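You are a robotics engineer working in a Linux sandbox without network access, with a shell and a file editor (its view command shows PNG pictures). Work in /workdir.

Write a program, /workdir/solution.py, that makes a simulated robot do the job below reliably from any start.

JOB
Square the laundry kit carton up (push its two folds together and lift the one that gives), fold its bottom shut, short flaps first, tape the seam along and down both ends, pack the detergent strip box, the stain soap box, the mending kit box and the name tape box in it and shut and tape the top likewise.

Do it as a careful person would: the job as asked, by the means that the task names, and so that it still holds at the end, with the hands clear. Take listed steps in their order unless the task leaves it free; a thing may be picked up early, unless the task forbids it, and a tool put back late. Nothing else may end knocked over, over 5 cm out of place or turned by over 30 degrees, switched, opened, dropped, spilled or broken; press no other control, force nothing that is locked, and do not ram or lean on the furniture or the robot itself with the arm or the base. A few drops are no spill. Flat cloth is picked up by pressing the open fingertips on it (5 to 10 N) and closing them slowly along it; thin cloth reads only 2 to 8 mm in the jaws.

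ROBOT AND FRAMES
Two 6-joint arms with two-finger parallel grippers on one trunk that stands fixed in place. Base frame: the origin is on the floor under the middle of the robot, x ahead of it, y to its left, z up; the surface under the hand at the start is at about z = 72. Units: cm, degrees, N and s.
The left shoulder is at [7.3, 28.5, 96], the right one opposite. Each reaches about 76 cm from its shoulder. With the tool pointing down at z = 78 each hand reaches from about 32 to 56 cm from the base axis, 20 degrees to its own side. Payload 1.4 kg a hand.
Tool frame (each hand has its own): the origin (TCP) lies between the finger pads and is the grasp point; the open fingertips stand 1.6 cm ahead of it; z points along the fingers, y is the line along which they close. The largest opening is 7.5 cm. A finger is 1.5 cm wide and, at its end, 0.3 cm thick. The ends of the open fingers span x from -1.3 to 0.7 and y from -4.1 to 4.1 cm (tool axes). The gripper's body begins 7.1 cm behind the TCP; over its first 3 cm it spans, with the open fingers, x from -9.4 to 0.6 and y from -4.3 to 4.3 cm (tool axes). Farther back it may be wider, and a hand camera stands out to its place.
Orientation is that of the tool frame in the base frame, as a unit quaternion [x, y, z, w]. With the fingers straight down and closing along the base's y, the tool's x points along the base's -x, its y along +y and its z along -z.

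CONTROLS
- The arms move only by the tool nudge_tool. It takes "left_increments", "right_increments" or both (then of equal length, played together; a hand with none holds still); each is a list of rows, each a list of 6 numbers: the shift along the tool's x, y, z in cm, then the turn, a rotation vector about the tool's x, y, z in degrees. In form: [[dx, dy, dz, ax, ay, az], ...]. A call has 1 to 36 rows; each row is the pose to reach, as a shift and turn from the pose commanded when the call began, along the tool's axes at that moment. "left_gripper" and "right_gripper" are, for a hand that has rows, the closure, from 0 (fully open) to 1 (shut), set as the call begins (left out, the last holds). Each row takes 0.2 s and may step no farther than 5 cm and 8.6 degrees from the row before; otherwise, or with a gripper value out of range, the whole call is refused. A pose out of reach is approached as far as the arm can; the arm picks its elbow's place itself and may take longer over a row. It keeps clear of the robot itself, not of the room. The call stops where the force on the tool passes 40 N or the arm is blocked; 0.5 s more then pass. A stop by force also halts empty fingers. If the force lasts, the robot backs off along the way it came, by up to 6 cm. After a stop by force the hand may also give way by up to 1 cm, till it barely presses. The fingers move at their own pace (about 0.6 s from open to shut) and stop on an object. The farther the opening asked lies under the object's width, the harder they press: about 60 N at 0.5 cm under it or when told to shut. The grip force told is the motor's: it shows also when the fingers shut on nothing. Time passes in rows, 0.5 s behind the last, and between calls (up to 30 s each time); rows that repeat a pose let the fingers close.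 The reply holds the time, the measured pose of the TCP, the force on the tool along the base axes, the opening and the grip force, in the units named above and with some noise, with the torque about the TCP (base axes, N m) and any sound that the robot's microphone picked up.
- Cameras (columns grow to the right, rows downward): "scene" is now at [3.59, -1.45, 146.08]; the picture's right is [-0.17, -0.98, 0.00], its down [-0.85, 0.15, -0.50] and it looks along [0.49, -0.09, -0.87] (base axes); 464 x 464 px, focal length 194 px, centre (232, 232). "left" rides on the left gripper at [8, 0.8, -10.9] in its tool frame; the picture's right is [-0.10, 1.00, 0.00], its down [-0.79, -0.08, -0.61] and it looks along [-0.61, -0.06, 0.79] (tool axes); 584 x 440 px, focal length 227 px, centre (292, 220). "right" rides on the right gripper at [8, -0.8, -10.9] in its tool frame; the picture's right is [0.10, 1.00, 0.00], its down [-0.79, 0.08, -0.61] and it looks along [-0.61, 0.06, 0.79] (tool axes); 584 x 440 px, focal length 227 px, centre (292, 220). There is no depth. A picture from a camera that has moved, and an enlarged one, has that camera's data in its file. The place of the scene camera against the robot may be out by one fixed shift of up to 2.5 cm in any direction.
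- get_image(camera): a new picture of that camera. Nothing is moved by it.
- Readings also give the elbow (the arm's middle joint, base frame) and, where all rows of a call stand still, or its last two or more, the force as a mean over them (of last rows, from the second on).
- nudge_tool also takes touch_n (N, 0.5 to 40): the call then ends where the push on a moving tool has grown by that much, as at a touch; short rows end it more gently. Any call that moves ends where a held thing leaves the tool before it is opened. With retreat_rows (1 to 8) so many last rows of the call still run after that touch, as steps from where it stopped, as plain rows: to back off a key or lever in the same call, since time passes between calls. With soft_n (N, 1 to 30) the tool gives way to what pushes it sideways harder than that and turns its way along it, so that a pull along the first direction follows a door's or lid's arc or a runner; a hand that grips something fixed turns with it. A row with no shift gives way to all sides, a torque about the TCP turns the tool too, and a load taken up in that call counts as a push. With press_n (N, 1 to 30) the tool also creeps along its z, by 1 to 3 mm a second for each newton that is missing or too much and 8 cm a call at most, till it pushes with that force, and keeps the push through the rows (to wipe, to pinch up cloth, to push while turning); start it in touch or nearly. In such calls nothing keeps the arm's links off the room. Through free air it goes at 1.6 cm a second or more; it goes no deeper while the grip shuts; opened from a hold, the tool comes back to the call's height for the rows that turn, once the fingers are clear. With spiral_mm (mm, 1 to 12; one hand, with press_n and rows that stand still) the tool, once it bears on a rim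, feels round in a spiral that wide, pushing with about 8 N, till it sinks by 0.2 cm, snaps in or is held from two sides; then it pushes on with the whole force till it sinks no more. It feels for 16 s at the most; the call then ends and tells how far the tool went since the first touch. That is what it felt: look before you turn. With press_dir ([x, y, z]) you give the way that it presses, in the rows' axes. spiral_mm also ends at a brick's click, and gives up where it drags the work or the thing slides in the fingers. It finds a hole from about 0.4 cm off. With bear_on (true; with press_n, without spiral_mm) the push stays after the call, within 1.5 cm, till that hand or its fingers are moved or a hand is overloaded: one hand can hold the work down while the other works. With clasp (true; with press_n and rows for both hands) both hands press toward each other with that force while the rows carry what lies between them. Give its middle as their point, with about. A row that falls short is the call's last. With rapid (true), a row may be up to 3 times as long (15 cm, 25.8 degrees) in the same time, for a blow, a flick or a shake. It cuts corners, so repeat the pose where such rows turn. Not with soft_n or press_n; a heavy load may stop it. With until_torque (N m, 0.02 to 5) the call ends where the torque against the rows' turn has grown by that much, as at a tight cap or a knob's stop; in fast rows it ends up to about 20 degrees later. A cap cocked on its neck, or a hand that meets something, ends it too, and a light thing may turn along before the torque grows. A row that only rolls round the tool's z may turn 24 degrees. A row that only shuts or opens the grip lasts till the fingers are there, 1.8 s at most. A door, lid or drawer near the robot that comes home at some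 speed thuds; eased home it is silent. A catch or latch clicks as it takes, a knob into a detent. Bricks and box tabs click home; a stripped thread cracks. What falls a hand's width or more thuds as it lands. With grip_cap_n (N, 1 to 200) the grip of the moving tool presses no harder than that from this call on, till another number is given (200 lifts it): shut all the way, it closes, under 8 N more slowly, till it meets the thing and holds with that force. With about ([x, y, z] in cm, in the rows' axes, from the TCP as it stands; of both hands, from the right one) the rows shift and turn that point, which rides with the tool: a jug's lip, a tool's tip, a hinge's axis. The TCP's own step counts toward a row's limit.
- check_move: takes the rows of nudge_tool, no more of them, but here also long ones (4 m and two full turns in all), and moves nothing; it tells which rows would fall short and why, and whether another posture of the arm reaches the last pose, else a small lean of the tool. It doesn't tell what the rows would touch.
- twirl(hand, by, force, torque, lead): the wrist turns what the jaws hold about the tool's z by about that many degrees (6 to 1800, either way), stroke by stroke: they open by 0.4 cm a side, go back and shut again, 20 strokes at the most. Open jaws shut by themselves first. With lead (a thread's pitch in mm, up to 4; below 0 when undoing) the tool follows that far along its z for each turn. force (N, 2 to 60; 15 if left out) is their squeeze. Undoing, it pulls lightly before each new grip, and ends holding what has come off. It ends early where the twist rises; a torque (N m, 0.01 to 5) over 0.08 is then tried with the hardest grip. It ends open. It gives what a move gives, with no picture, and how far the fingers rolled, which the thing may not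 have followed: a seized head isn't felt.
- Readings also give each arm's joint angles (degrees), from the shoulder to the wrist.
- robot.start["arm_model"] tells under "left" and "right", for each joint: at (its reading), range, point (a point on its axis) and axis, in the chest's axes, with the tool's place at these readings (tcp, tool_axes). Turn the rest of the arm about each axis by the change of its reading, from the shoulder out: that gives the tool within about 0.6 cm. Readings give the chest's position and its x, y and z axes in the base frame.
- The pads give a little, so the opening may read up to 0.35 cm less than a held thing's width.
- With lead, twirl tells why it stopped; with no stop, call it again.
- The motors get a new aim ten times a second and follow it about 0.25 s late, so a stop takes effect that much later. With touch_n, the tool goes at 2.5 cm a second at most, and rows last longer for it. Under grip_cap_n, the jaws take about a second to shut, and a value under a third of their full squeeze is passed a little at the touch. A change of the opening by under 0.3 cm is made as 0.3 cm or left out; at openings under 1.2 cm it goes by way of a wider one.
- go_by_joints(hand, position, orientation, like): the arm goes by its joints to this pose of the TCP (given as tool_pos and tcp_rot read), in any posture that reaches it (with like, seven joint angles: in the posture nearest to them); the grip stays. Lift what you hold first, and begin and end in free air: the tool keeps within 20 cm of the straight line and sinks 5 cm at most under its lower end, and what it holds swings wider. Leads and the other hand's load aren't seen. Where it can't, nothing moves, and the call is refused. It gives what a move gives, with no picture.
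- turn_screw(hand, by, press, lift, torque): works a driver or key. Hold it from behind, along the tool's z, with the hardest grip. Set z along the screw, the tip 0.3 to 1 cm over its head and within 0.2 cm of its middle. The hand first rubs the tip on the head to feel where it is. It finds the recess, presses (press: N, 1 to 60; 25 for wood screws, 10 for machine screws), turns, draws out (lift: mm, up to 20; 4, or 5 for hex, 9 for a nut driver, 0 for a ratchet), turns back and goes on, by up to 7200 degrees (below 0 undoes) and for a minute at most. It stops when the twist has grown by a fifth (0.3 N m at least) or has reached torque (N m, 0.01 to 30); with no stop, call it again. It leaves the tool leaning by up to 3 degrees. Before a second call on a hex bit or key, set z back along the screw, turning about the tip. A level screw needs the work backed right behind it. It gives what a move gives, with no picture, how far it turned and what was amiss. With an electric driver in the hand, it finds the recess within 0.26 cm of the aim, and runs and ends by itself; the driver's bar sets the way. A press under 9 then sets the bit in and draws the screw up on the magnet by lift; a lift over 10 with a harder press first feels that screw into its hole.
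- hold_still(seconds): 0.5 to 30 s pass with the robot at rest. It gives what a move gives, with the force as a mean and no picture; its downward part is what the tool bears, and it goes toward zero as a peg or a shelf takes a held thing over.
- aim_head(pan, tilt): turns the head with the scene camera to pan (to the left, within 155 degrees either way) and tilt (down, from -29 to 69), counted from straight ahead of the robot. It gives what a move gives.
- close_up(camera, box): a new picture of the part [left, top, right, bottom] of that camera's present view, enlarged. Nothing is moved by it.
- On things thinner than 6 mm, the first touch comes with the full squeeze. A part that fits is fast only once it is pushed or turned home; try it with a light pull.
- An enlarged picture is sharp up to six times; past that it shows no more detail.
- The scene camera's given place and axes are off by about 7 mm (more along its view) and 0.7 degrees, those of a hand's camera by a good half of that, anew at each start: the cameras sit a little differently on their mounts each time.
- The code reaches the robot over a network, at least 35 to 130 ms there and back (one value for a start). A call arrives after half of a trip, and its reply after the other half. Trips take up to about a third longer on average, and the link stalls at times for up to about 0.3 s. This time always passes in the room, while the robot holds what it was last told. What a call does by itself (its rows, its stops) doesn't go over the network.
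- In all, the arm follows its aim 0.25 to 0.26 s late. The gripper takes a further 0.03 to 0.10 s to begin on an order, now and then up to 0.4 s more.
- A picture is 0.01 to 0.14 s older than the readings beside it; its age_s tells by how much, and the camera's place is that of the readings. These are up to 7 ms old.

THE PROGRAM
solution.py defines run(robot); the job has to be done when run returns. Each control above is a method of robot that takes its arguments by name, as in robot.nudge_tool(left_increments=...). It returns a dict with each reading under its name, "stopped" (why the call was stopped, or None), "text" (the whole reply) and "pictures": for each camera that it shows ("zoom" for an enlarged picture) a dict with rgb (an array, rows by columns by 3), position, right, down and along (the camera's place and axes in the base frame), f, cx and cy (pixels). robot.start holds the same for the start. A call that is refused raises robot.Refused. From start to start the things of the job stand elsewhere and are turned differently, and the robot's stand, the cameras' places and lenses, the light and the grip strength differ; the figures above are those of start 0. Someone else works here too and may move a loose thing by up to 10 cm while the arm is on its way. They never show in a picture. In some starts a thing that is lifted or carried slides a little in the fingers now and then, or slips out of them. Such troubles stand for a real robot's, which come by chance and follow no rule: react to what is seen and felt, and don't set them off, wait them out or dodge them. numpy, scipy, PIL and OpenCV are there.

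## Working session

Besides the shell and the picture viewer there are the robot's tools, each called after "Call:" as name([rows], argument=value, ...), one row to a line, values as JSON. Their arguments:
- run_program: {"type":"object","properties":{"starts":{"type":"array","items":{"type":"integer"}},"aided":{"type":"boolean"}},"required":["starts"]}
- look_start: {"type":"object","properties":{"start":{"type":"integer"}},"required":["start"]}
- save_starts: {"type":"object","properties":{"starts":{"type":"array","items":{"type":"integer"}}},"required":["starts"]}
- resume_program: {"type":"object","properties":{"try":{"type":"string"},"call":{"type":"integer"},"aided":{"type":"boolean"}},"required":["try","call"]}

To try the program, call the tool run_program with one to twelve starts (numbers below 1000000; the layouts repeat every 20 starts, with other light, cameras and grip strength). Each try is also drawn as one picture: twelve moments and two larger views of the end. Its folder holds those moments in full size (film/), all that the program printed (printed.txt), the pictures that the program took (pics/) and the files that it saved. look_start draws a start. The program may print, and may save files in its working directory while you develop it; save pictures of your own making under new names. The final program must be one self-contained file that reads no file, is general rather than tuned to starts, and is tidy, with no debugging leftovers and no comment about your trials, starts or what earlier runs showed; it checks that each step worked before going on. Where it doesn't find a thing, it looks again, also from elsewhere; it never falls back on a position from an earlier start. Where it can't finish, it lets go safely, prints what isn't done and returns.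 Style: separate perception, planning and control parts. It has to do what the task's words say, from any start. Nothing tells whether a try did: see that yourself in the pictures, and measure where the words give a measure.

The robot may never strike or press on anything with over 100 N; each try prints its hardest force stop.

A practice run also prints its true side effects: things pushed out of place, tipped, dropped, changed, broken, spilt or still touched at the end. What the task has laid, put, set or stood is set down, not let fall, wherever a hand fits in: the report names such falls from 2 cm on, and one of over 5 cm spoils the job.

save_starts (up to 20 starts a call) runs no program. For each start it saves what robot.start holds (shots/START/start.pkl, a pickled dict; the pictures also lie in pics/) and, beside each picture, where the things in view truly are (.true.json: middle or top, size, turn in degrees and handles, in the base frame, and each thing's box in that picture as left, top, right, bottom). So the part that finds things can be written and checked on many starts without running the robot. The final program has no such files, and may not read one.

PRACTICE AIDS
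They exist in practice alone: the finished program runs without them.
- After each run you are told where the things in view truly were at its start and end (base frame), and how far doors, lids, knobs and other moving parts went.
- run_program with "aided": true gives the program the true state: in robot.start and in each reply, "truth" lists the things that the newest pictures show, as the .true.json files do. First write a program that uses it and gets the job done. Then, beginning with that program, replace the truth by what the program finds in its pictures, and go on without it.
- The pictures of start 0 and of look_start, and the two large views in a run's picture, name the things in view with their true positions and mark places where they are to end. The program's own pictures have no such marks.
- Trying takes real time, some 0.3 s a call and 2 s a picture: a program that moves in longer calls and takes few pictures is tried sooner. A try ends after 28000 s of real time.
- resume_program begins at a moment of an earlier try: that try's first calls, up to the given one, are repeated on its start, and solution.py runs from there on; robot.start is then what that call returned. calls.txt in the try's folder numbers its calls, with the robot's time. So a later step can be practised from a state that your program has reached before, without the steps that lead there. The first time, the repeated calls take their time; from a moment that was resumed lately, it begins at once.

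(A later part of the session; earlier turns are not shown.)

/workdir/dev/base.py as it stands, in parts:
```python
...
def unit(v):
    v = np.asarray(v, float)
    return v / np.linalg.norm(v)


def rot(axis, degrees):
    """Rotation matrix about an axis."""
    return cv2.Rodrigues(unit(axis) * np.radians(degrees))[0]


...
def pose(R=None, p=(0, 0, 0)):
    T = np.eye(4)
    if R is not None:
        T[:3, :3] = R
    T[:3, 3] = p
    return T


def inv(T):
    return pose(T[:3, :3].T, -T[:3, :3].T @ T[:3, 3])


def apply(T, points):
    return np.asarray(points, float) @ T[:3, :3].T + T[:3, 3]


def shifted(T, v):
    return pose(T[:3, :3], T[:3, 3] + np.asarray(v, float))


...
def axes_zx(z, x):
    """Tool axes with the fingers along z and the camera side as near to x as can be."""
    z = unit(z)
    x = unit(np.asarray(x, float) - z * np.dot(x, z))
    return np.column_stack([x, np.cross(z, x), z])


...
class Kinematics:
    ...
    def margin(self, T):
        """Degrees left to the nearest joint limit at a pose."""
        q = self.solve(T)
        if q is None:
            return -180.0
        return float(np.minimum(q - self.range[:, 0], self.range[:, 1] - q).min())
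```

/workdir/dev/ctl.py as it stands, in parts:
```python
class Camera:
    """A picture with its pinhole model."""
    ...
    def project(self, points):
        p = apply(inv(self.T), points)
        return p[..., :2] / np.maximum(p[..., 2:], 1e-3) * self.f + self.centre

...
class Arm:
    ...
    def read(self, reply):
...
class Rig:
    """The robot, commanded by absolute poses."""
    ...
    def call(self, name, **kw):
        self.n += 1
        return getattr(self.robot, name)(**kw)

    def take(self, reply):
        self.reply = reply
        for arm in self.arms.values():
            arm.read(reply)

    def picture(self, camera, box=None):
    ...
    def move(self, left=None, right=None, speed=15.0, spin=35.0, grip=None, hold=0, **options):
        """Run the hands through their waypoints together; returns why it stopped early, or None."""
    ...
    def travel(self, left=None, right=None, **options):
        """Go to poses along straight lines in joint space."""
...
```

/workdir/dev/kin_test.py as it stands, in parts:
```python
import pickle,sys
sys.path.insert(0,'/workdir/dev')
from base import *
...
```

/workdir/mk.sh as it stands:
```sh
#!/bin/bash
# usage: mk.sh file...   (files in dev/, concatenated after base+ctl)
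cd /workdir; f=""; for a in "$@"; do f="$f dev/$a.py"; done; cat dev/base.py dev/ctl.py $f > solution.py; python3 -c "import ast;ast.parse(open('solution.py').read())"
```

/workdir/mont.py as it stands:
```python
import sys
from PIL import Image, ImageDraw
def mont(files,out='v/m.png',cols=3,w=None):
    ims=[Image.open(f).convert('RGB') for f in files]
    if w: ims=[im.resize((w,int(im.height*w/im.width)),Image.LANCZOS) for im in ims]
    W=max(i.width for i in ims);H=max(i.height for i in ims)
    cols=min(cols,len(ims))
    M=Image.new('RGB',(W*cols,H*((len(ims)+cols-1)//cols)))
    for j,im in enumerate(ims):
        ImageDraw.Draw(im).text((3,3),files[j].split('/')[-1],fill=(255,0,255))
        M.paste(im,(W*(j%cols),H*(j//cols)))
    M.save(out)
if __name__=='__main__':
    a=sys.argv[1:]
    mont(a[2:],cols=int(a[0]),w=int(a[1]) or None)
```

View /workdir/v/m.png

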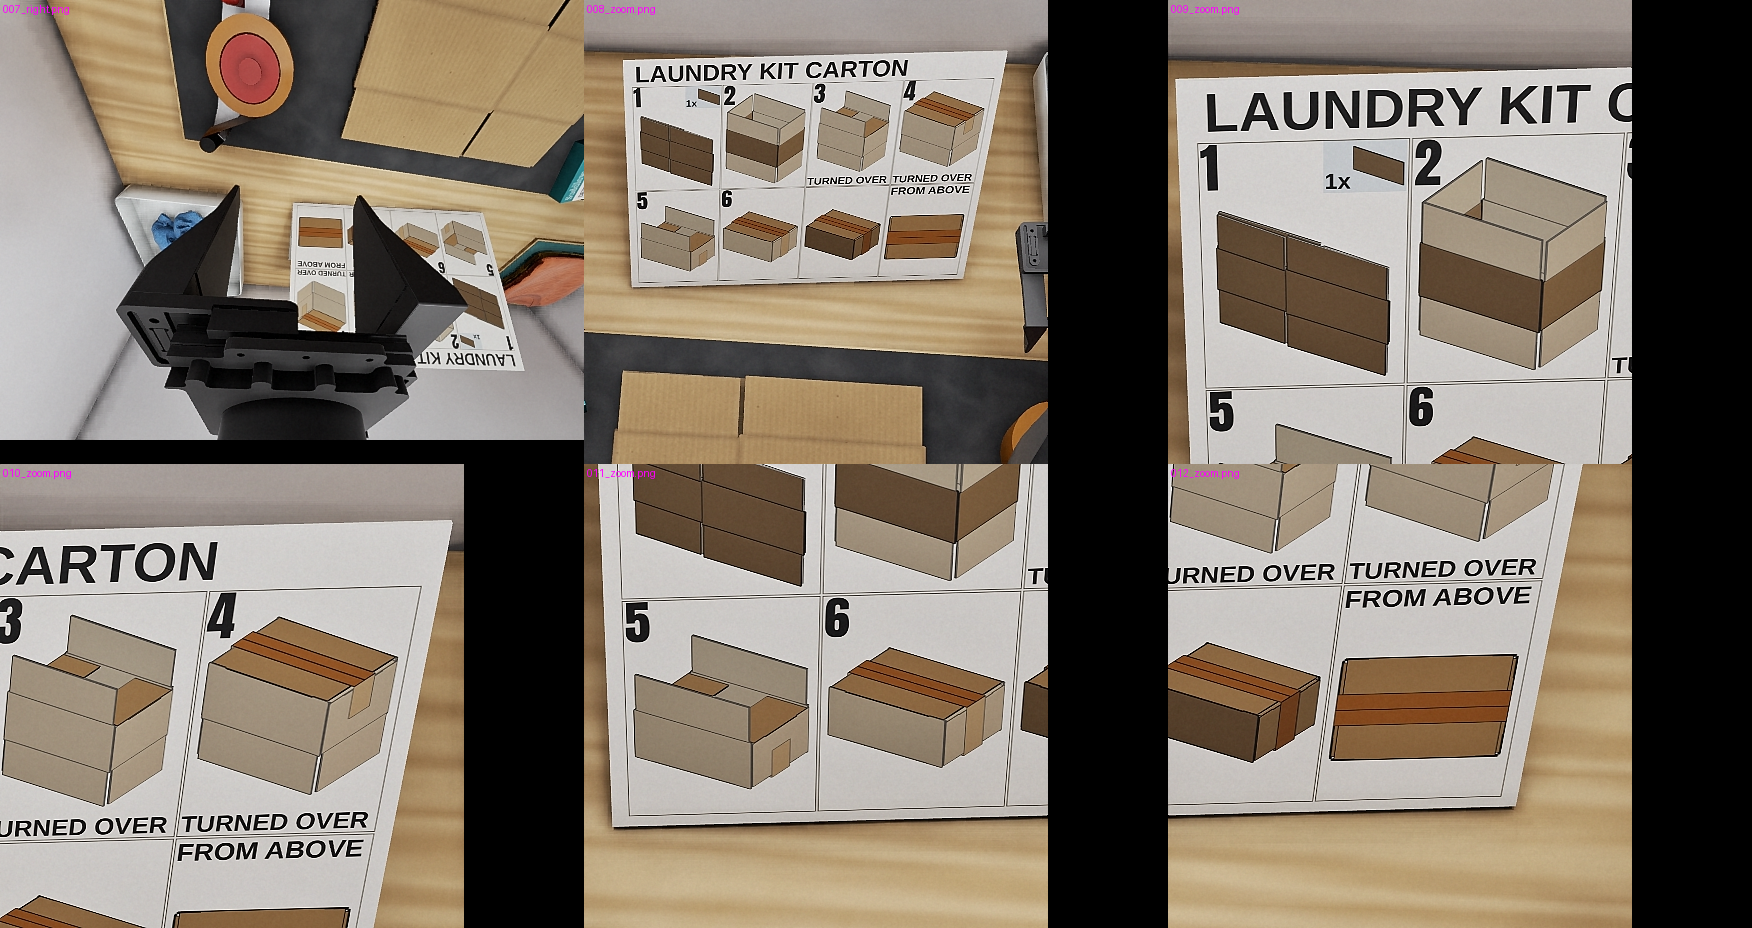

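```bash
cd /workdir; P=runs/004_start4/pics; ls $P/*.png; python3 mont.py 3 0 $(ls $P/*_zoom.png)
```

```text
runs/004_start4/pics/000_left.png
runs/004_start4/pics/000_right.png
runs/004_start4/pics/000_scene.png
runs/004_start4/pics/001_zoom.png
runs/004_start4/pics/002_zoom.png
runs/004_start4/pics/003_zoom.png
runs/004_start4/pics/005_right.png
runs/004_start4/pics/007_zoom.png
runs/004_start4/pics/009_right.png
runs/004_start4/pics/010_zoom.png
runs/004_start4/pics/013_right.png
runs/004_start4/pics/014_zoom.png
runs/004_start4/pics/016_right.png
runs/004_start4/pics/017_zoom.png
runs/004_start4/pics/019_right.png
runs/004_start4/pics/020_zoom.png
runs/004_start4/pics/023_right.png
runs/004_start4/pics/024_zoom.png
```

View /workdir/v/m.png

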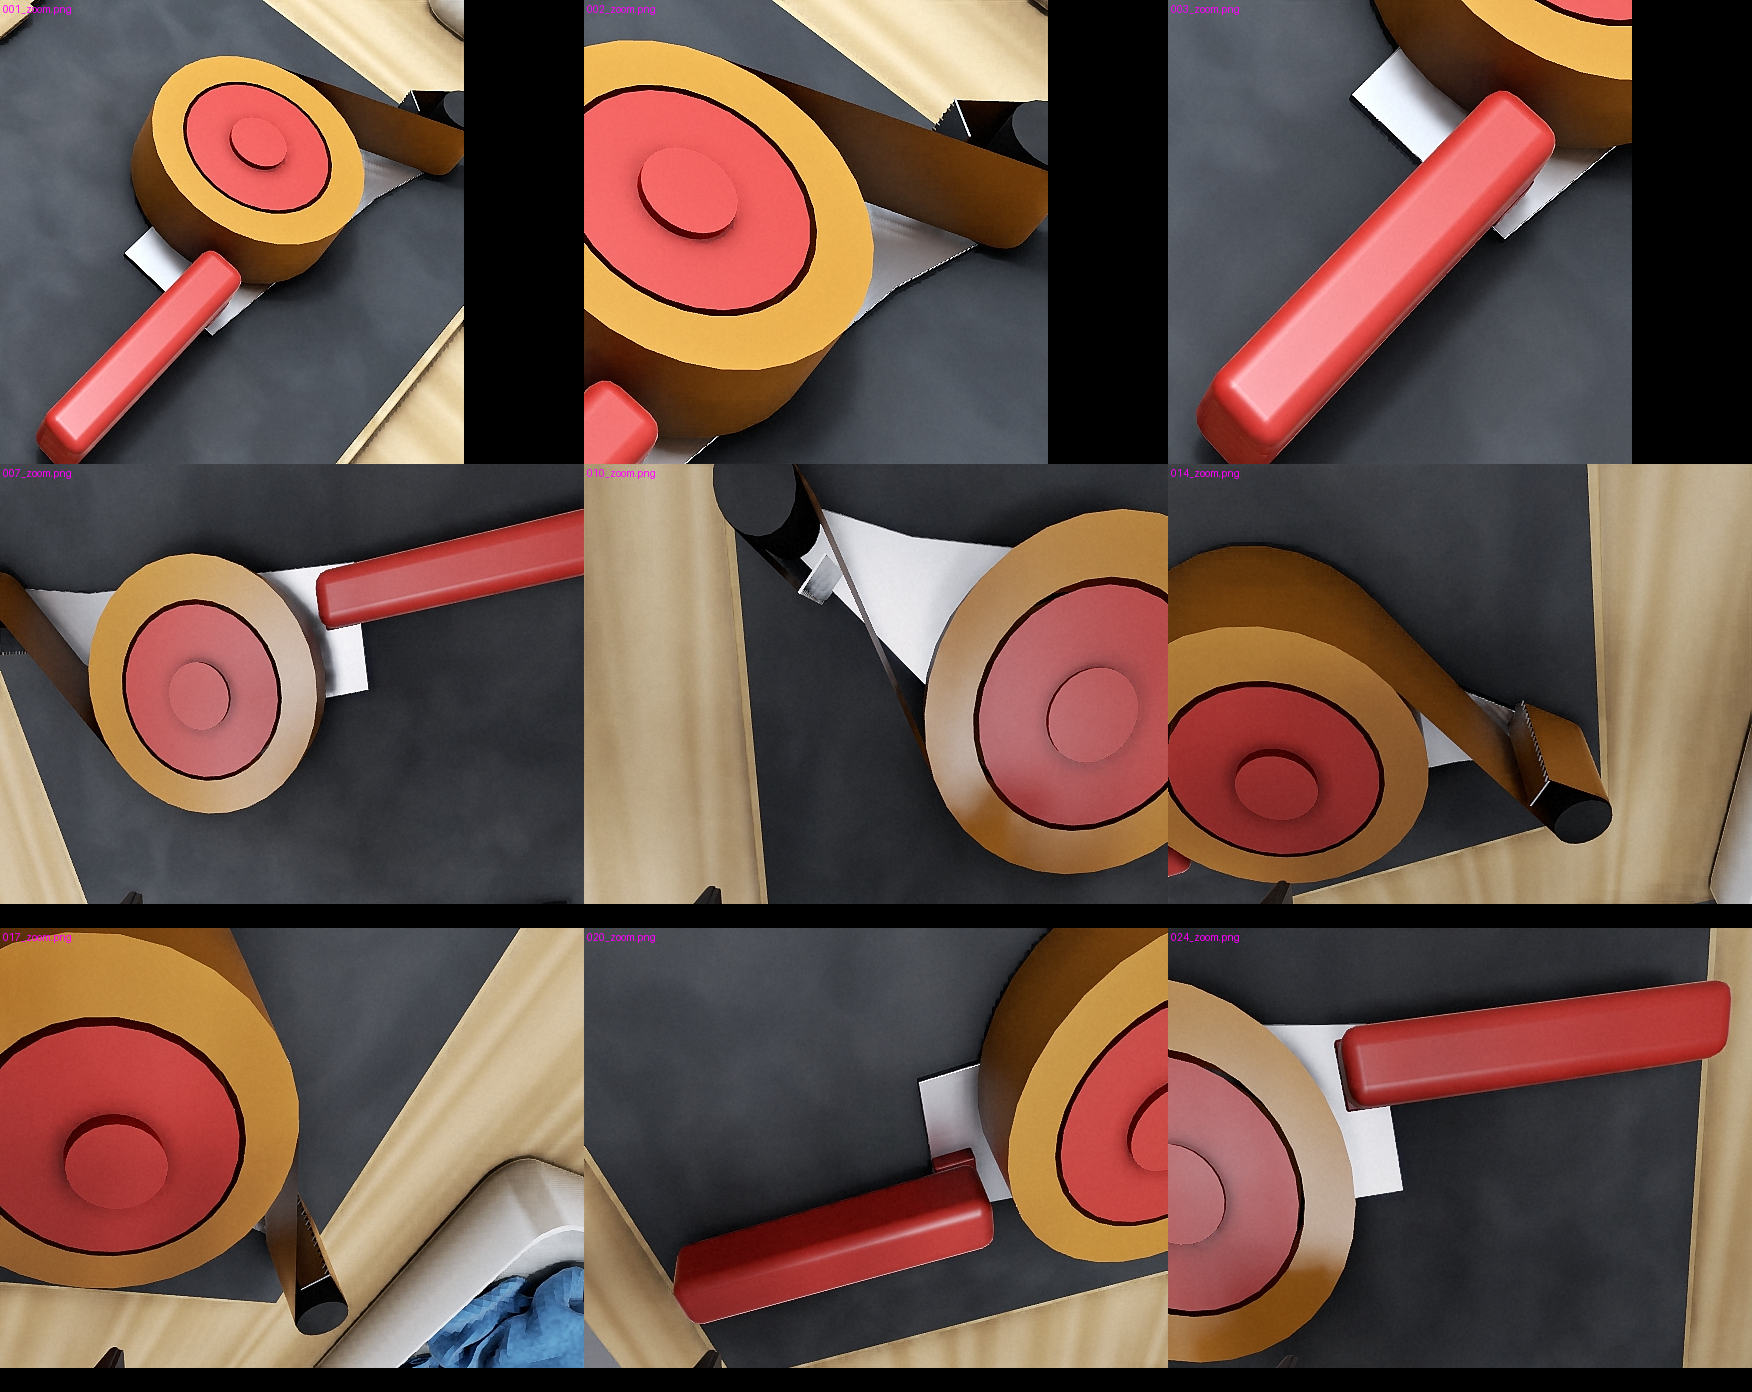

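```bash
cd /workdir; cat > dev/tools.py <<'E'
import sys,json,pickle
sys.path.insert(0,'/workdir/dev')
from base import *
exec(open('/workdir/dev/ctl.py').read())
from PIL import Image
np.set_printoptions(precision=2,suppress=True,linewidth=170)
def load(path):
    j=json.load(open(path+'.json')); j['rgb']=np.array(Image.open(path+'.png').convert('RGB')); return Camera(j)
def ortho(c,z,x0,x1,y0,y1,s=20,grid=2):
    xs=np.arange(x1,x0,-1/s); ys=np.arange(y1,y0,-1/s)
    P=np.stack(np.broadcast_arrays(xs[:,None],ys[None,:],z),-1)
    u=c.project(P).astype(np.float32)
    im=cv2.remap(c.rgb,u[...,0],u[...,1],cv2.INTER_CUBIC)
    if grid:
        o=im.copy()
        for x in range(int(x0),int(x1)+1):
            if x%grid==0: r=int((x1-x)*s); cv2.line(o,(0,r),(9999,r),(0,255,0),1); cv2.putText(im,str(x),(0,r),0,.4,(0,255,255)); cv2.putText(o,str(x),(0,r),0,.4,(0,255,255))
        for y in range(int(y0),int(y1)+1):
            if y%grid==0: r=int((y1-y)*s); cv2.line(o,(r,0),(r,9999),(0,255,0),1); cv2.putText(im,str(y),(r,10),0,.35,(0,255,255)); cv2.putText(o,str(y),(r,10),0,.35,(0,255,255))
        im=cv2.addWeighted(im,.75,o,.25,0)
    return im
def save(im,f='/workdir/v/m.png'): Image.fromarray(im).save(f)
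E
python3 - <<'E'
import sys; sys.path.insert(0,'/workdir/dev')
from tools import *
P='/workdir/runs/004_start4/pics/'
ims=[ortho(load(P+n),78.4,24,62,-61,-43,s=22) for n in ('005_right','009_right','013_right','001_zoom')]
save(np.hstack(ims))
E
cat runs/004_start4/calls.txt | head -12
```

```text
1 0.1 s close_up
2 0.1 s close_up
3 0.2 s close_up
4 5.0 s nudge_tool
5 5.0 s get_image
6 5.1 s close_up
7 6.9 s nudge_tool
8 6.9 s get_image
9 7.0 s close_up
10 13.8 s nudge_tool
11 13.9 s get_image
12 13.9 s close_up
```

View /workdir/v/m.png

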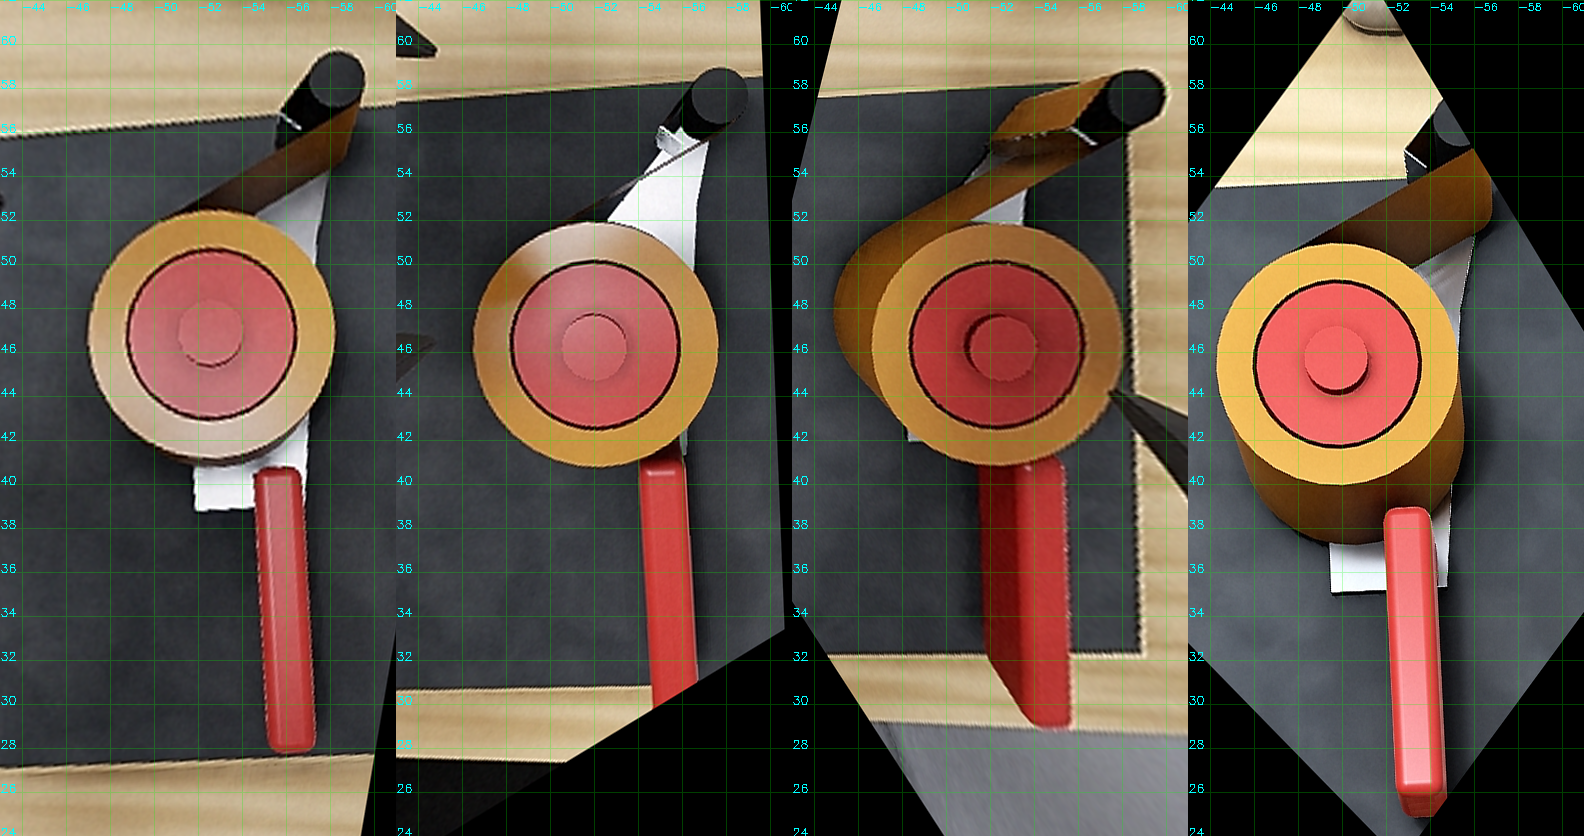

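```bash
cd /workdir; cat >> dev/ctl.py <<'E'

    def shot(self, name, camera='scene', at=None, size=25):
        """Debug picture."""
        if at is None:
            c = self.picture(camera)
        else:
            c0 = Camera(self.robot.start['pictures']['scene']) if not hasattr(self, 'scene0') else self.scene0
            u = c0.project(at)
            h = c0.f * size / 2 / np.linalg.norm(np.array(at) - c0.T[:3, 3])
            u = np.clip(u, h, 464 - h) if h < 232 else np.array([232, 232])
            h = min(h, 232)
            c = self.picture('scene', [u[0] - h, u[1] - h, u[0] + h, u[1] + h])
        import pickle
        from PIL import Image
        Image.fromarray(c.rgb).save(name + '.png')
        pickle.dump(dict(T=c.T, f=c.f, centre=c.centre, truth=c.truth, left=self.left.pose, right=self.right.pose, n=self.n), open(name + '.pkl', 'wb'))
        return c


def tool_down(yaw=0.0, lean=0.0):
    """Tool axes pointing down, turned by yaw, the fingers leant forward by lean."""
    return rot(Z, yaw) @ rot(Y, 180 - lean)
E
cat >> dev/tools.py <<'E'
def loadp(path):
    d=pickle.load(open(path+'.pkl','rb')); c=Camera.__new__(Camera); c.__dict__.update(d); c.rgb=np.array(Image.open(path+'.png').convert('RGB')); return c
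def ortho_T(c,T,x0,x1,y0,y1,s=20,grid=2,z=0):
    import copy
    d=copy.copy(c); d.T=inv(T)@c.T
    return ortho(d,z,x0,x1,y0,y1,s,grid)
E
cat > dev/e2.py <<'E'

def run(robot):
    g=Rig(robot); R=g.right
    cam=Camera(robot.start['pictures']['scene']).T[:3,3]
    P=np.array([38,-30,100.])
    ray=unit(P-cam)
    # finger side view: y along the ray; then x along the ray
    for name,ax in (('y',1),('x',0)):
        best=None
        for sgn in (1,-1):
          for r in range(0,360,10):
            a=ray*sgn; z=rot(a,r)@unit(np.cross(a,Z))
            M=axes_zx(z,a if ax==0 else np.cross(a,z))
            T=pose(M,P); m=R.kin.margin(T)
            if z[2]<-0.2 and (best is None or m>best[0]): best=(m,T)
        print(best)
        g.travel(right=best[1])
        g.shot('f_'+name,at=apply(R.pose,[-2,0,-9]),size=32)
    g.move(right=R.aim,grip={'right':1},hold=3)
    g.shot('f_xc',at=apply(R.pose,[-2,0,-9]),size=32)
    G=pose(rot(Z,3),[42.6,-52.4,72.9])@pose(None,[3.15,0.75,0])
    for lean in (25,):
        T=G@pose(tool_down(0,lean),[-9.0,-2.45,2.3])
        g.travel(right=shifted(T,[0,0,10]),grip={'right':0.3})
        g.move(right=T,speed=6,hold=3)
        g.shot('g0','right')
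        g.move(right=T,grip={'right':1},hold=4)
        g.shot('g1','right')
        g.shot('g1s',at=apply(G,[-4,0,3]),size=36)
        g.move(right=shifted(T,[0,0,10]),speed=6,hold=3)
        print(g.reply['text'])
        g.shot('g2','right')
        g.shot('g2s',at=apply(G,[-4,0,13]),size=36)
        r=g.call('hold_still',seconds=5); print(r['text'])
        g.shot('g3','right')
        g.move(right=shifted(T,[0,0,10]),speed=6,hold=3)
        g.move(right=T,speed=6,hold=3)
        g.move(right=T,grip={'right':0.3},hold=4)
        g.move(right=shifted(T,[0,0,10]),speed=6,hold=3)
E
./mk.sh e2
```

```text
(no output)
```

Call:
run_program(starts=[4], aided=true)

```text
start 4: the program ran to its end; ended at 37 s after 21 calls; force stops 0; side effects: none; picture: runs/005_start4/film.png
truly, at the start (base frame, cm): laundry kit carton middle [39.4, -11.1, 73.1], turned -87.0 degrees; detergent strip box middle [50.8, 8.8, 74.3], turned 100.0 degrees; laundry kit carton inside top [35.0, -11.3, 80.7], turned -87.0 degrees; stain soap box middle [48.2, 23.4, 74.4], turned -94.0 degrees; mending kit box middle [31.5, 13.5, 74.0], turned 153.0 degrees; name tape box middle [29.4, 22.9, 74.1], turned 175.0 degrees; laundry kit carton left bottom flap middle [30.8, -7.9, 73.7], turned to 0.0 degrees (shut 90.0, open 0.0); laundry kit carton front bottom flap middle [30.6, -11.5, 73.1], turned to 0.0 degrees (shut 90.0, open 0.0); laundry kit carton left wall middle [39.3, -7.6, 73.7], turned to 2.0 degrees (shut 90.0, open 0.0); black work board middle [40.8, -19.5, 72.4], turned -87.0 degrees; laundry kit carton back bottom flap middle [31.2, -26.4, 74.0], turned to 0.0 degrees (shut 90.0, open 0.0); laundry kit carton left top flap middle [47.8, -7.2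, 73.7], turned to 0.0 degrees (shut 90.0, open 0.0); laundry kit carton back wall middle [40.1, -26.0, 74.0], turned to 178.0 degrees (shut 90.0, open 0.0); laundry kit carton front top flap middle [48.3, -10.7, 73.1], turned to 0.0 degrees (shut 90.0, open 0.0); laundry kit carton back top flap middle [49.0, -25.7, 74.0], turned to 0.0 degrees (shut 90.0, open 0.0)
truly, at the end (base frame, cm): laundry kit carton middle [39.4, -11.1, 73.1], turned -87.0 degrees; detergent strip box middle [50.8, 8.8, 74.3], turned 100.0 degrees; laundry kit carton inside top [35.0, -11.3, 80.7], turned -87.0 degrees; stain soap box middle [48.2, 23.4, 74.4], turned -94.0 degrees; mending kit box middle [31.5, 13.5, 74.0], turned 153.0 degrees; name tape box middle [29.4, 22.9, 74.1], turned 175.0 degrees; red tape gun middle [42.3, -51.9, 75.8], turned 2.0 degrees; laundry kit carton right wall middle [40.2, -29.6, 73.3], turned to 2.0 degrees (shut 90.0, open 0.0); laundry kit carton right bottom flap middle [31.7, -29.9, 73.3], turned to -0.0 degrees (shut 90.0, open 0.0); laundry kit carton right top flap middle [48.7, -29.2, 73.3], turned to -0.0 degrees (shut 90.0, open 0.0); laundry kit carton back wall middle [40.1, -26.0, 74.0], turned to 178.0 degrees (shut 90.0, open 0.0); laundry kit carton back bottom flap middle [31.2, -26.4, 74.0], turned to 0.0 degrees (shut 90.0, open 0.0); laundry kit carton left bottom flap middle [30.8, -7.9, 73.7], turned to 0.0 degrees (shut 90.0, open 0.0); laundry kit carton back top flap middle [49.0, -25.7, 74.0], turned to 0.0 degrees (shut 90.0, open 0.0); laundry kit carton left wall middle [39.3, -7.6, 73.7], turned to 2.0 degrees (shut 90.0, open 0.0); laundry kit carton front bottom flap middle [30.6, -11.5, 73.1], turned to 0.0 degrees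 (shut 90.0, open 0.0)
truly, parts that move: laundry kit carton left bottom flap turns from 90 (shut) to 0 (open) degrees: 0 at the start, 0 to 0 on the way, 0 at the end; laundry kit carton front bottom flap turns from 90 (shut) to 0 (open) degrees: 0 at the start, 0 to 0 on the way, 0 at the end; laundry kit carton left wall turns from 90 (shut) to 0 (open) degrees: 2 at the start, 2 to 2 on the way, 2 at the end; laundry kit carton back bottom flap turns from 90 (shut) to 0 (open) degrees: 0 at the start, 0 to 0 on the way, 0 at the end; laundry kit carton left top flap turns from 90 (shut) to 0 (open) degrees: 0 at the start, 0 to 0 on the way, 0 at the end; laundry kit carton back wall turns from 90 (shut) to 0 (open) degrees: 178 at the start, 178 to 178 on the way, 178 at the end; laundry kit carton front top flap turns from 90 (shut) to 0 (open) degrees: 0 at the start, 0 to 0 on the way, 0 at the end; laundry kit carton back top flap turns from 90 (shut) to 0 (open) degrees: 0 at the start, 0 to 0 on the way, 0 at the end
[0.03, -0.03, 0.1] r=[0.0, -0.4, -0.0] F=[0.8, 0.3, -0.4] w=0.0
#7 t=12.8 R p=[36.6, -54.5, 85.1] e=[-0.27, -0.1, -0.12] r=[0.1, 0.4, -0.2] F=[-0.7, 1.6, -0.8] w=5.26
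#8 t=15.8 R p=[36.7, -54.4, 75.3] e=[-0.12, -0.02, 0.13] r=[-0.2, 0.1, 0.1] F=[-0.1, 0.5, -0.6] w=5.26
#10 t=17.8 R p=[36.8, -54.7, 75.3] e=[0.0, -0.3, 0.14] r=[-0.8, -0.1, -0.0] F=[-2.0, 0.8, 1.7] w=2.18
#13 t=21.2 R p=[36.0, -54.2, 84.7] e=[-0.81, 0.16, -0.54] r=[0.2, 2.3, -0.3] F=[0.1, 0.1, -4.9] w=2.18
t: 21.2
left_tool_pos: [30.47, 13.8, 97.12]
left_tcp_rot: [0.003, 1.0, 0.002, 0.003]
left_wrist_force: [0.5, 0.2, -0.1]
left_mean force: [-0.2, 0.05, 0.03]
left_torque: [0.0, 0.0, 0.02]
left_width: 7.49
left_finger_force: 0.0
left_joint angles: [29.4, 12.8, 0.0, 92.2, 74.8, 90.3, 29.1]
left_elbow: [12.81, 26.09, 121.71]
right_tool_pos: [36.04, -54.24, 84.66]
right_tcp_rot: [-0.023, 0.98, 0.007, 0.197]
right_wrist_force: [0.1, 0.1, -4.9]
right_mean force: [0.2, 0.2, -4.93]
right_torque: [-0.12, 0.32, 0.02]
right_width: 2.18
right_finger_force: 52.9
right_joint angles: [-41.4, 23.1, 0.0, 107.8, 32.5, 74.2, -41.8]
right_elbow: [15.29, -38.21, 120.3]
right joints allow a turn about the tool's z of: [170.0, -70.0]
chest position: [0.01, -0.02, 96.01]
chest axes: [[1.0, 0.0, -0.0001], [0.0, 1.0, 0.0001], [0.0001, -0.0001, 1.0]]
t: 27.1
left_tool_pos: [30.47, 13.8, 97.12]
left_tcp_rot: [0.003, 1.0, 0.002, 0.003]
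left_wrist_force: [0.7, 0.2, 0.5]
left_mean force: [-0.01, -0.13, 0.09]
left_torque: [0.02, -0.01, 0.01]
left_width: 7.49
left_finger_force: 0.0
left_joint angles: [29.4, 12.8, 0.0, 92.2, 74.8, 90.3, 29.1]
left_elbow: [12.81, 26.09, 121.71]
right_tool_pos: [36.07, -54.27, 84.71]
right_tcp_rot: [-0.023, 0.98, 0.006, 0.198]
right_wrist_force: [-0.4, -0.2, -5.3]
right_mean force: [0.07, -0.11, -4.67]
right_torque: [-0.11, 0.35, 0.0]
right_width: 2.18
right_finger_force: 52.2
right_joint angles: [-41.4, 23.0, 0.0, 107.8, 32.5, 74.2, -41.8]
right_elbow: [15.2, -38.2, 120.3]
chest position: [0.01, -0.02, 96.01]
chest axes: [[1.0, 0.0, -0.0001], [0.0, 1.0, 0.0001], [0.0001, -0.0001, 1.0]]
#18 t=28.7 R p=[36.1, -54.3, 84.7] e=[-0.76, 0.13, -0.47] r=[0.0, 2.2, -0.3] F=[0.0, 0.8, -4.7] w=2.18
#19 t=31.7 R p=[36.6, -54.6, 75.3] e=[-0.21, -0.16, 0.1] r=[-0.5, 0.5, 0.2] F=[-0.3, -0.3, 4.4] w=2.18
#20 t=33.9 R p=[36.6, -54.6, 75.4] e=[-0.22, -0.21, 0.15] r=[-0.6, 0.5, 0.3] F=[0.2, -0.3, -0.1] w=5.26
#21 t=36.9 R p=[36.8, -54.4, 85.0] e=[-0.03, 0.01, -0.17] r=[-0.0, 0.0, -0.2] F=[-0.7, 0.7, -0.5] w=5.26
```

```bash
cd /workdir; ls runs/005_start4; python3 - <<'E'
import sys; sys.path.insert(0,'/workdir/dev')
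from tools import *
P='/workdir/runs/005_start4/'
ims=[]
c=loadp(P+'f_y'); T=c.right@pose(np.array([[0,1,0],[0,0,1],[1,0,0.]]))  # a=z,b=x
ims.append(ortho_T(c,T,-26,4,-13,13,s=17))
for n in ('f_x','f_xc'):
    c=loadp(P+n); T=c.right@pose(np.array([[0,0,-1],[0,1,0],[1,0,0.]]))
    ims.append(ortho_T(c,T,-26,4,-13,13,s=17,z=3))
a=np.hstack(ims)
b=np.hstack([cv2.resize(loadp(P+n).rgb,(442,333 if 's' not in n else 442))[:333] for n in ('g0','g1','g2')])
save(np.vstack([a,b]))
E
```

```text
calls.txt
f_x.pkl
f_x.png
f_xc.pkl
f_xc.png
f_y.pkl
f_y.png
film
film.png
g0.pkl
g0.png
g1.pkl
g1.png
g1s.pkl
g1s.png
g2.pkl
g2.png
g2s.pkl
g2s.png
g3.pkl
g3.png
pics
printed.txt
solution.py
```

View /workdir/v/m.png

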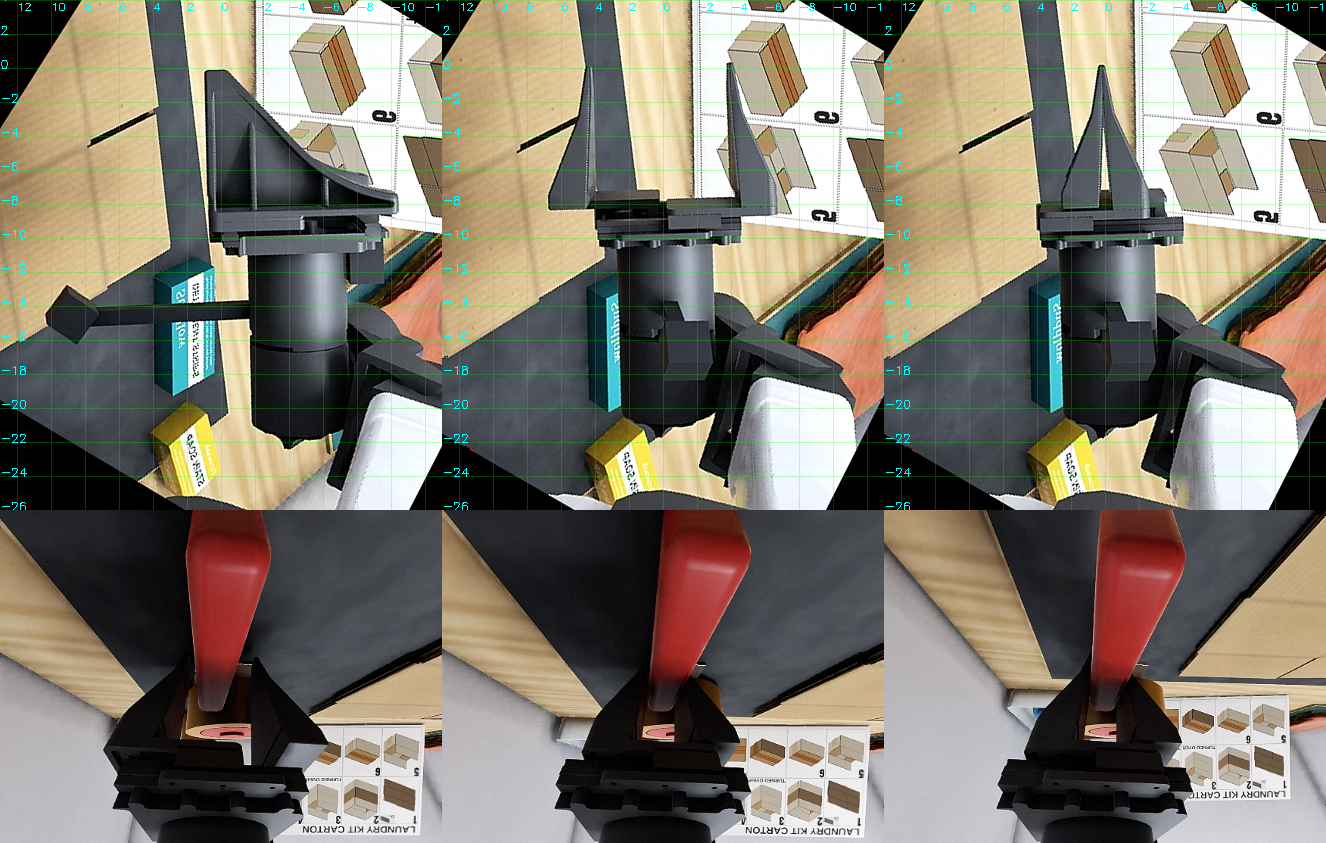

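```bash
cd /workdir; python3 - <<'E'
import sys; sys.path.insert(0,'/workdir/dev')
from tools import *
ims=[ortho(load(f'/workdir/shots/{n}/pics/000_scene'),89.3,-20,30,-55,55,s=6,grid=5) for n in (0,13,4,12)]
save(np.vstack([np.hstack(ims[:2]),np.hstack(ims[2:])]))
for i in range(20):
    T={}
    for c in ['scene','left','right']:
        for t in json.load(open(f'/workdir/shots/{i}/pics/000_{c}.true.json'))['things']: T[t['name']]=t
    b=T['black work board']; B=pose(rot(Z,b['yaw']+90),b['centre'])
    f=lambda n:(apply(inv(B),T[n]['centre'])[:2].round(1).tolist(),(T[n].get('yaw',0)-b['yaw']) ) if n in T else None
    print(i,f('carton leaflet'),f('laundry kit carton left bottom flap')[0],f('red tape gun'),apply(inv(B),[0,0,0])[:2])
E
```

```text
0 ([33.1, 5.3], -5.0) [-9.5, 12.0] ([0.4, -33.0], 90.0) [-40.18  -2.18]
1 ([34.8, -0.8], 6.0) [-9.5, 12.0] None [-30.94  14.83]
2 None [-9.4, 12.1] None [-35.7  10.6]
3 ([31.3, -2.6], -7.0) [-9.4, 12.1] None [-39.2  15.5]
4 None [-9.4, 12.1] None [-39.72  21.61]
5 ([30.8, 4.9], 0.0) [-9.5, 12.0] None [-39.92  20.21]
6 ([32.3, 9.5], 4.0) [-9.4, 11.9] None [-36.8   16.96]
7 None [-9.5, 12.0] None [-35.88  10.25]
8 None [-9.4, 12.0] None [-42.54  14.62]
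9 ([33.7, -4.9], -9.0) [-9.5, 12.0] None [-41.51  -1.63]
10 ([36.2, 7.6], 1.0) [-9.5, 12.0] None [-40.98  -2.04]
11 ([34.3, 10.7], 15.0) [-9.5, 12.1] None [-35.99  18.03]
12 None [-9.5, 12.0] None [-36.5  17.6]
13 ([29.7, 0.8], 1.0) [-9.4, 12.0] None [-35.18  15.99]
14 None [-9.5, 12.0] ([0.4, -33.0], 90.0) [-41.   5.]
15 None [-9.5, 12.0] None [-36.  15.]
16 None [-6.8, 12.5] None [-36.08  18.27]
17 None [-9.6, 12.0] ([0.5, -32.9], 90.0) [-34.74   3.61]
18 None [-9.5, 11.9] None [-39.9   5.5]
19 ([30.9, 1.8], 3.0) [-9.3, 12.1] None [-35.46   1.06]
```

View /workdir/v/m.png

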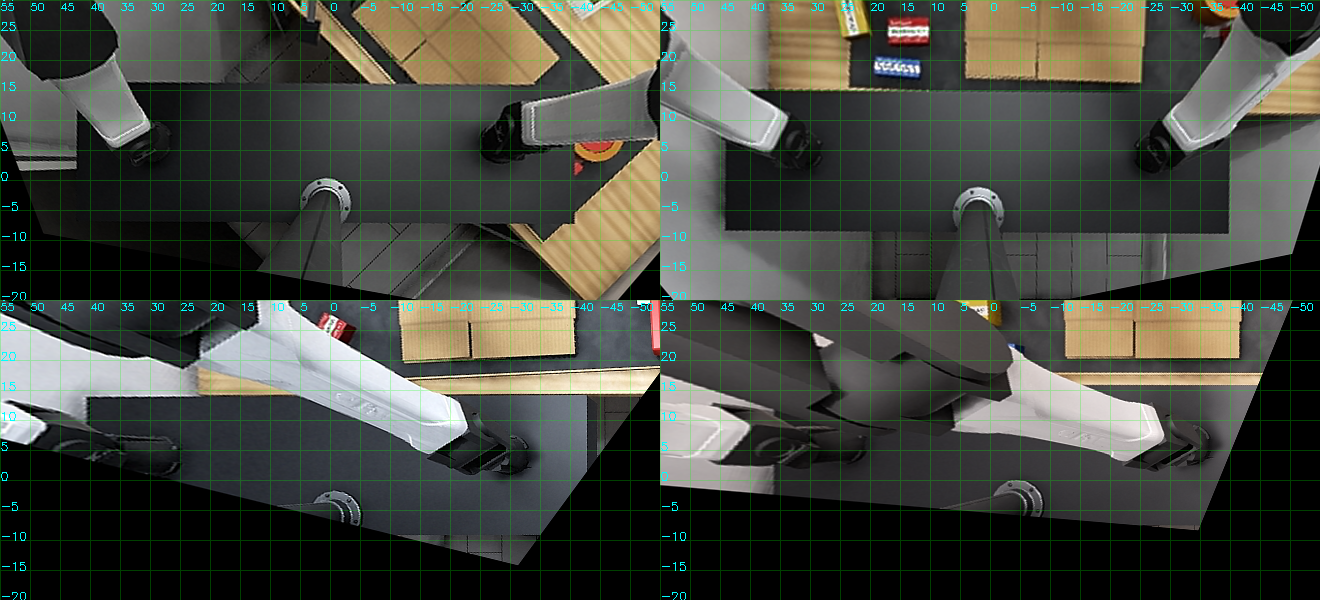

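```bash
cd /workdir; cat >> dev/ctl.py <<'E'


TIP = np.array([-0.3, 0, 1.6])


def tip_at(R, p, tip=TIP):
    return pose(R, np.asarray(p, float) - R @ tip)


def things(g):
    return {t['name'].replace('laundry kit carton', 'c'): t for t in g.reply.get('truth', [])}


def state(g, tag=''):
    T = things(g)
    s = tag
    for n, t in T.items():
        if n == 'c':
            s += f" C{t['centre']} yaw{t['yaw']} tilt{t['tilt']}"
        elif 'now' in t:
            s += ' ' + ''.join(w[0] for w in n.split()[1:]).replace('f', 'F', n.startswith('c front')) + f"={t['now']}"
    print(s)
E
cat > dev/e3.py <<'E'

def run(robot):
    g=Rig(robot); R=g.right; L=g.left
    c=things(g)['c']; B=pose(rot(Z,c['yaw']+90),[*c['centre'][:2],72.9])   # front wall centre
    D=tool_down()
    lp=lambda y,z,lean: B@tip_at(rot(X,-lean)@D,[0,y,z])
    rp=lambda y,z,lean: B@tip_at(rot(X,lean)@D,[0,y,z])
    g.travel(left=lp(12.5,6,25),right=rp(-27.5,6,35),grip={'left':1,'right':1})
    g.move(left=lp(12.5,-1,25),speed=3,touch_n=3); print(apply(L.pose,TIP))
    zl=apply(inv(B)@L.pose,TIP)[2]
    g.move(right=rp(-27.5,-1,35),speed=3,touch_n=3); print(apply(R.pose,TIP))
    zr=apply(inv(B)@R.pose,TIP)[2]
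    g.move(left=L.aim,right=R.aim,hold=2)
    g.move(left=lp(11.3,zl+.1,25),right=rp(-26,zr+.1,35),speed=3,hold=2)
    g.shot('s0',at=apply(B,[0,-7,5]),size=55); state(g)
    def arc(a,push): 
        return -11-15*np.cos(np.radians(a))+push, 15*np.sin(np.radians(a))
    for i,a in enumerate((0,3,8,15,30,50,70,90,105)):
        y,z=arc(a,0.8 if a<40 else 0.0)
        k=1-0.2*min(1,a/50)
        y=-11+(y+11)*k; z*=k
        g.move(left=lp(11.0,zl+.1,25+max(0,a-70)),right=rp(y,zr+z+.1,35+min(a,90)*0.25),speed=5,hold=2); state(g,f'a={a}')
        if i in (3,5,8): g.shot(f's{i}',at=apply(B,[0,-7,5]),size=55)
    g.move(right=shifted(R.aim,[0,-10,3]),speed=5,hold=2); state(g,'rel')
    r=g.call('hold_still',seconds=5); g.take(r); state(g,'5s')
    r=g.call('hold_still',seconds=20); g.take(r); state(g,'25s')
    g.shot(f's9',at=apply(B,[0,-7,5]),size=55)
E
./mk.sh e3
```

```text
(no output)
```

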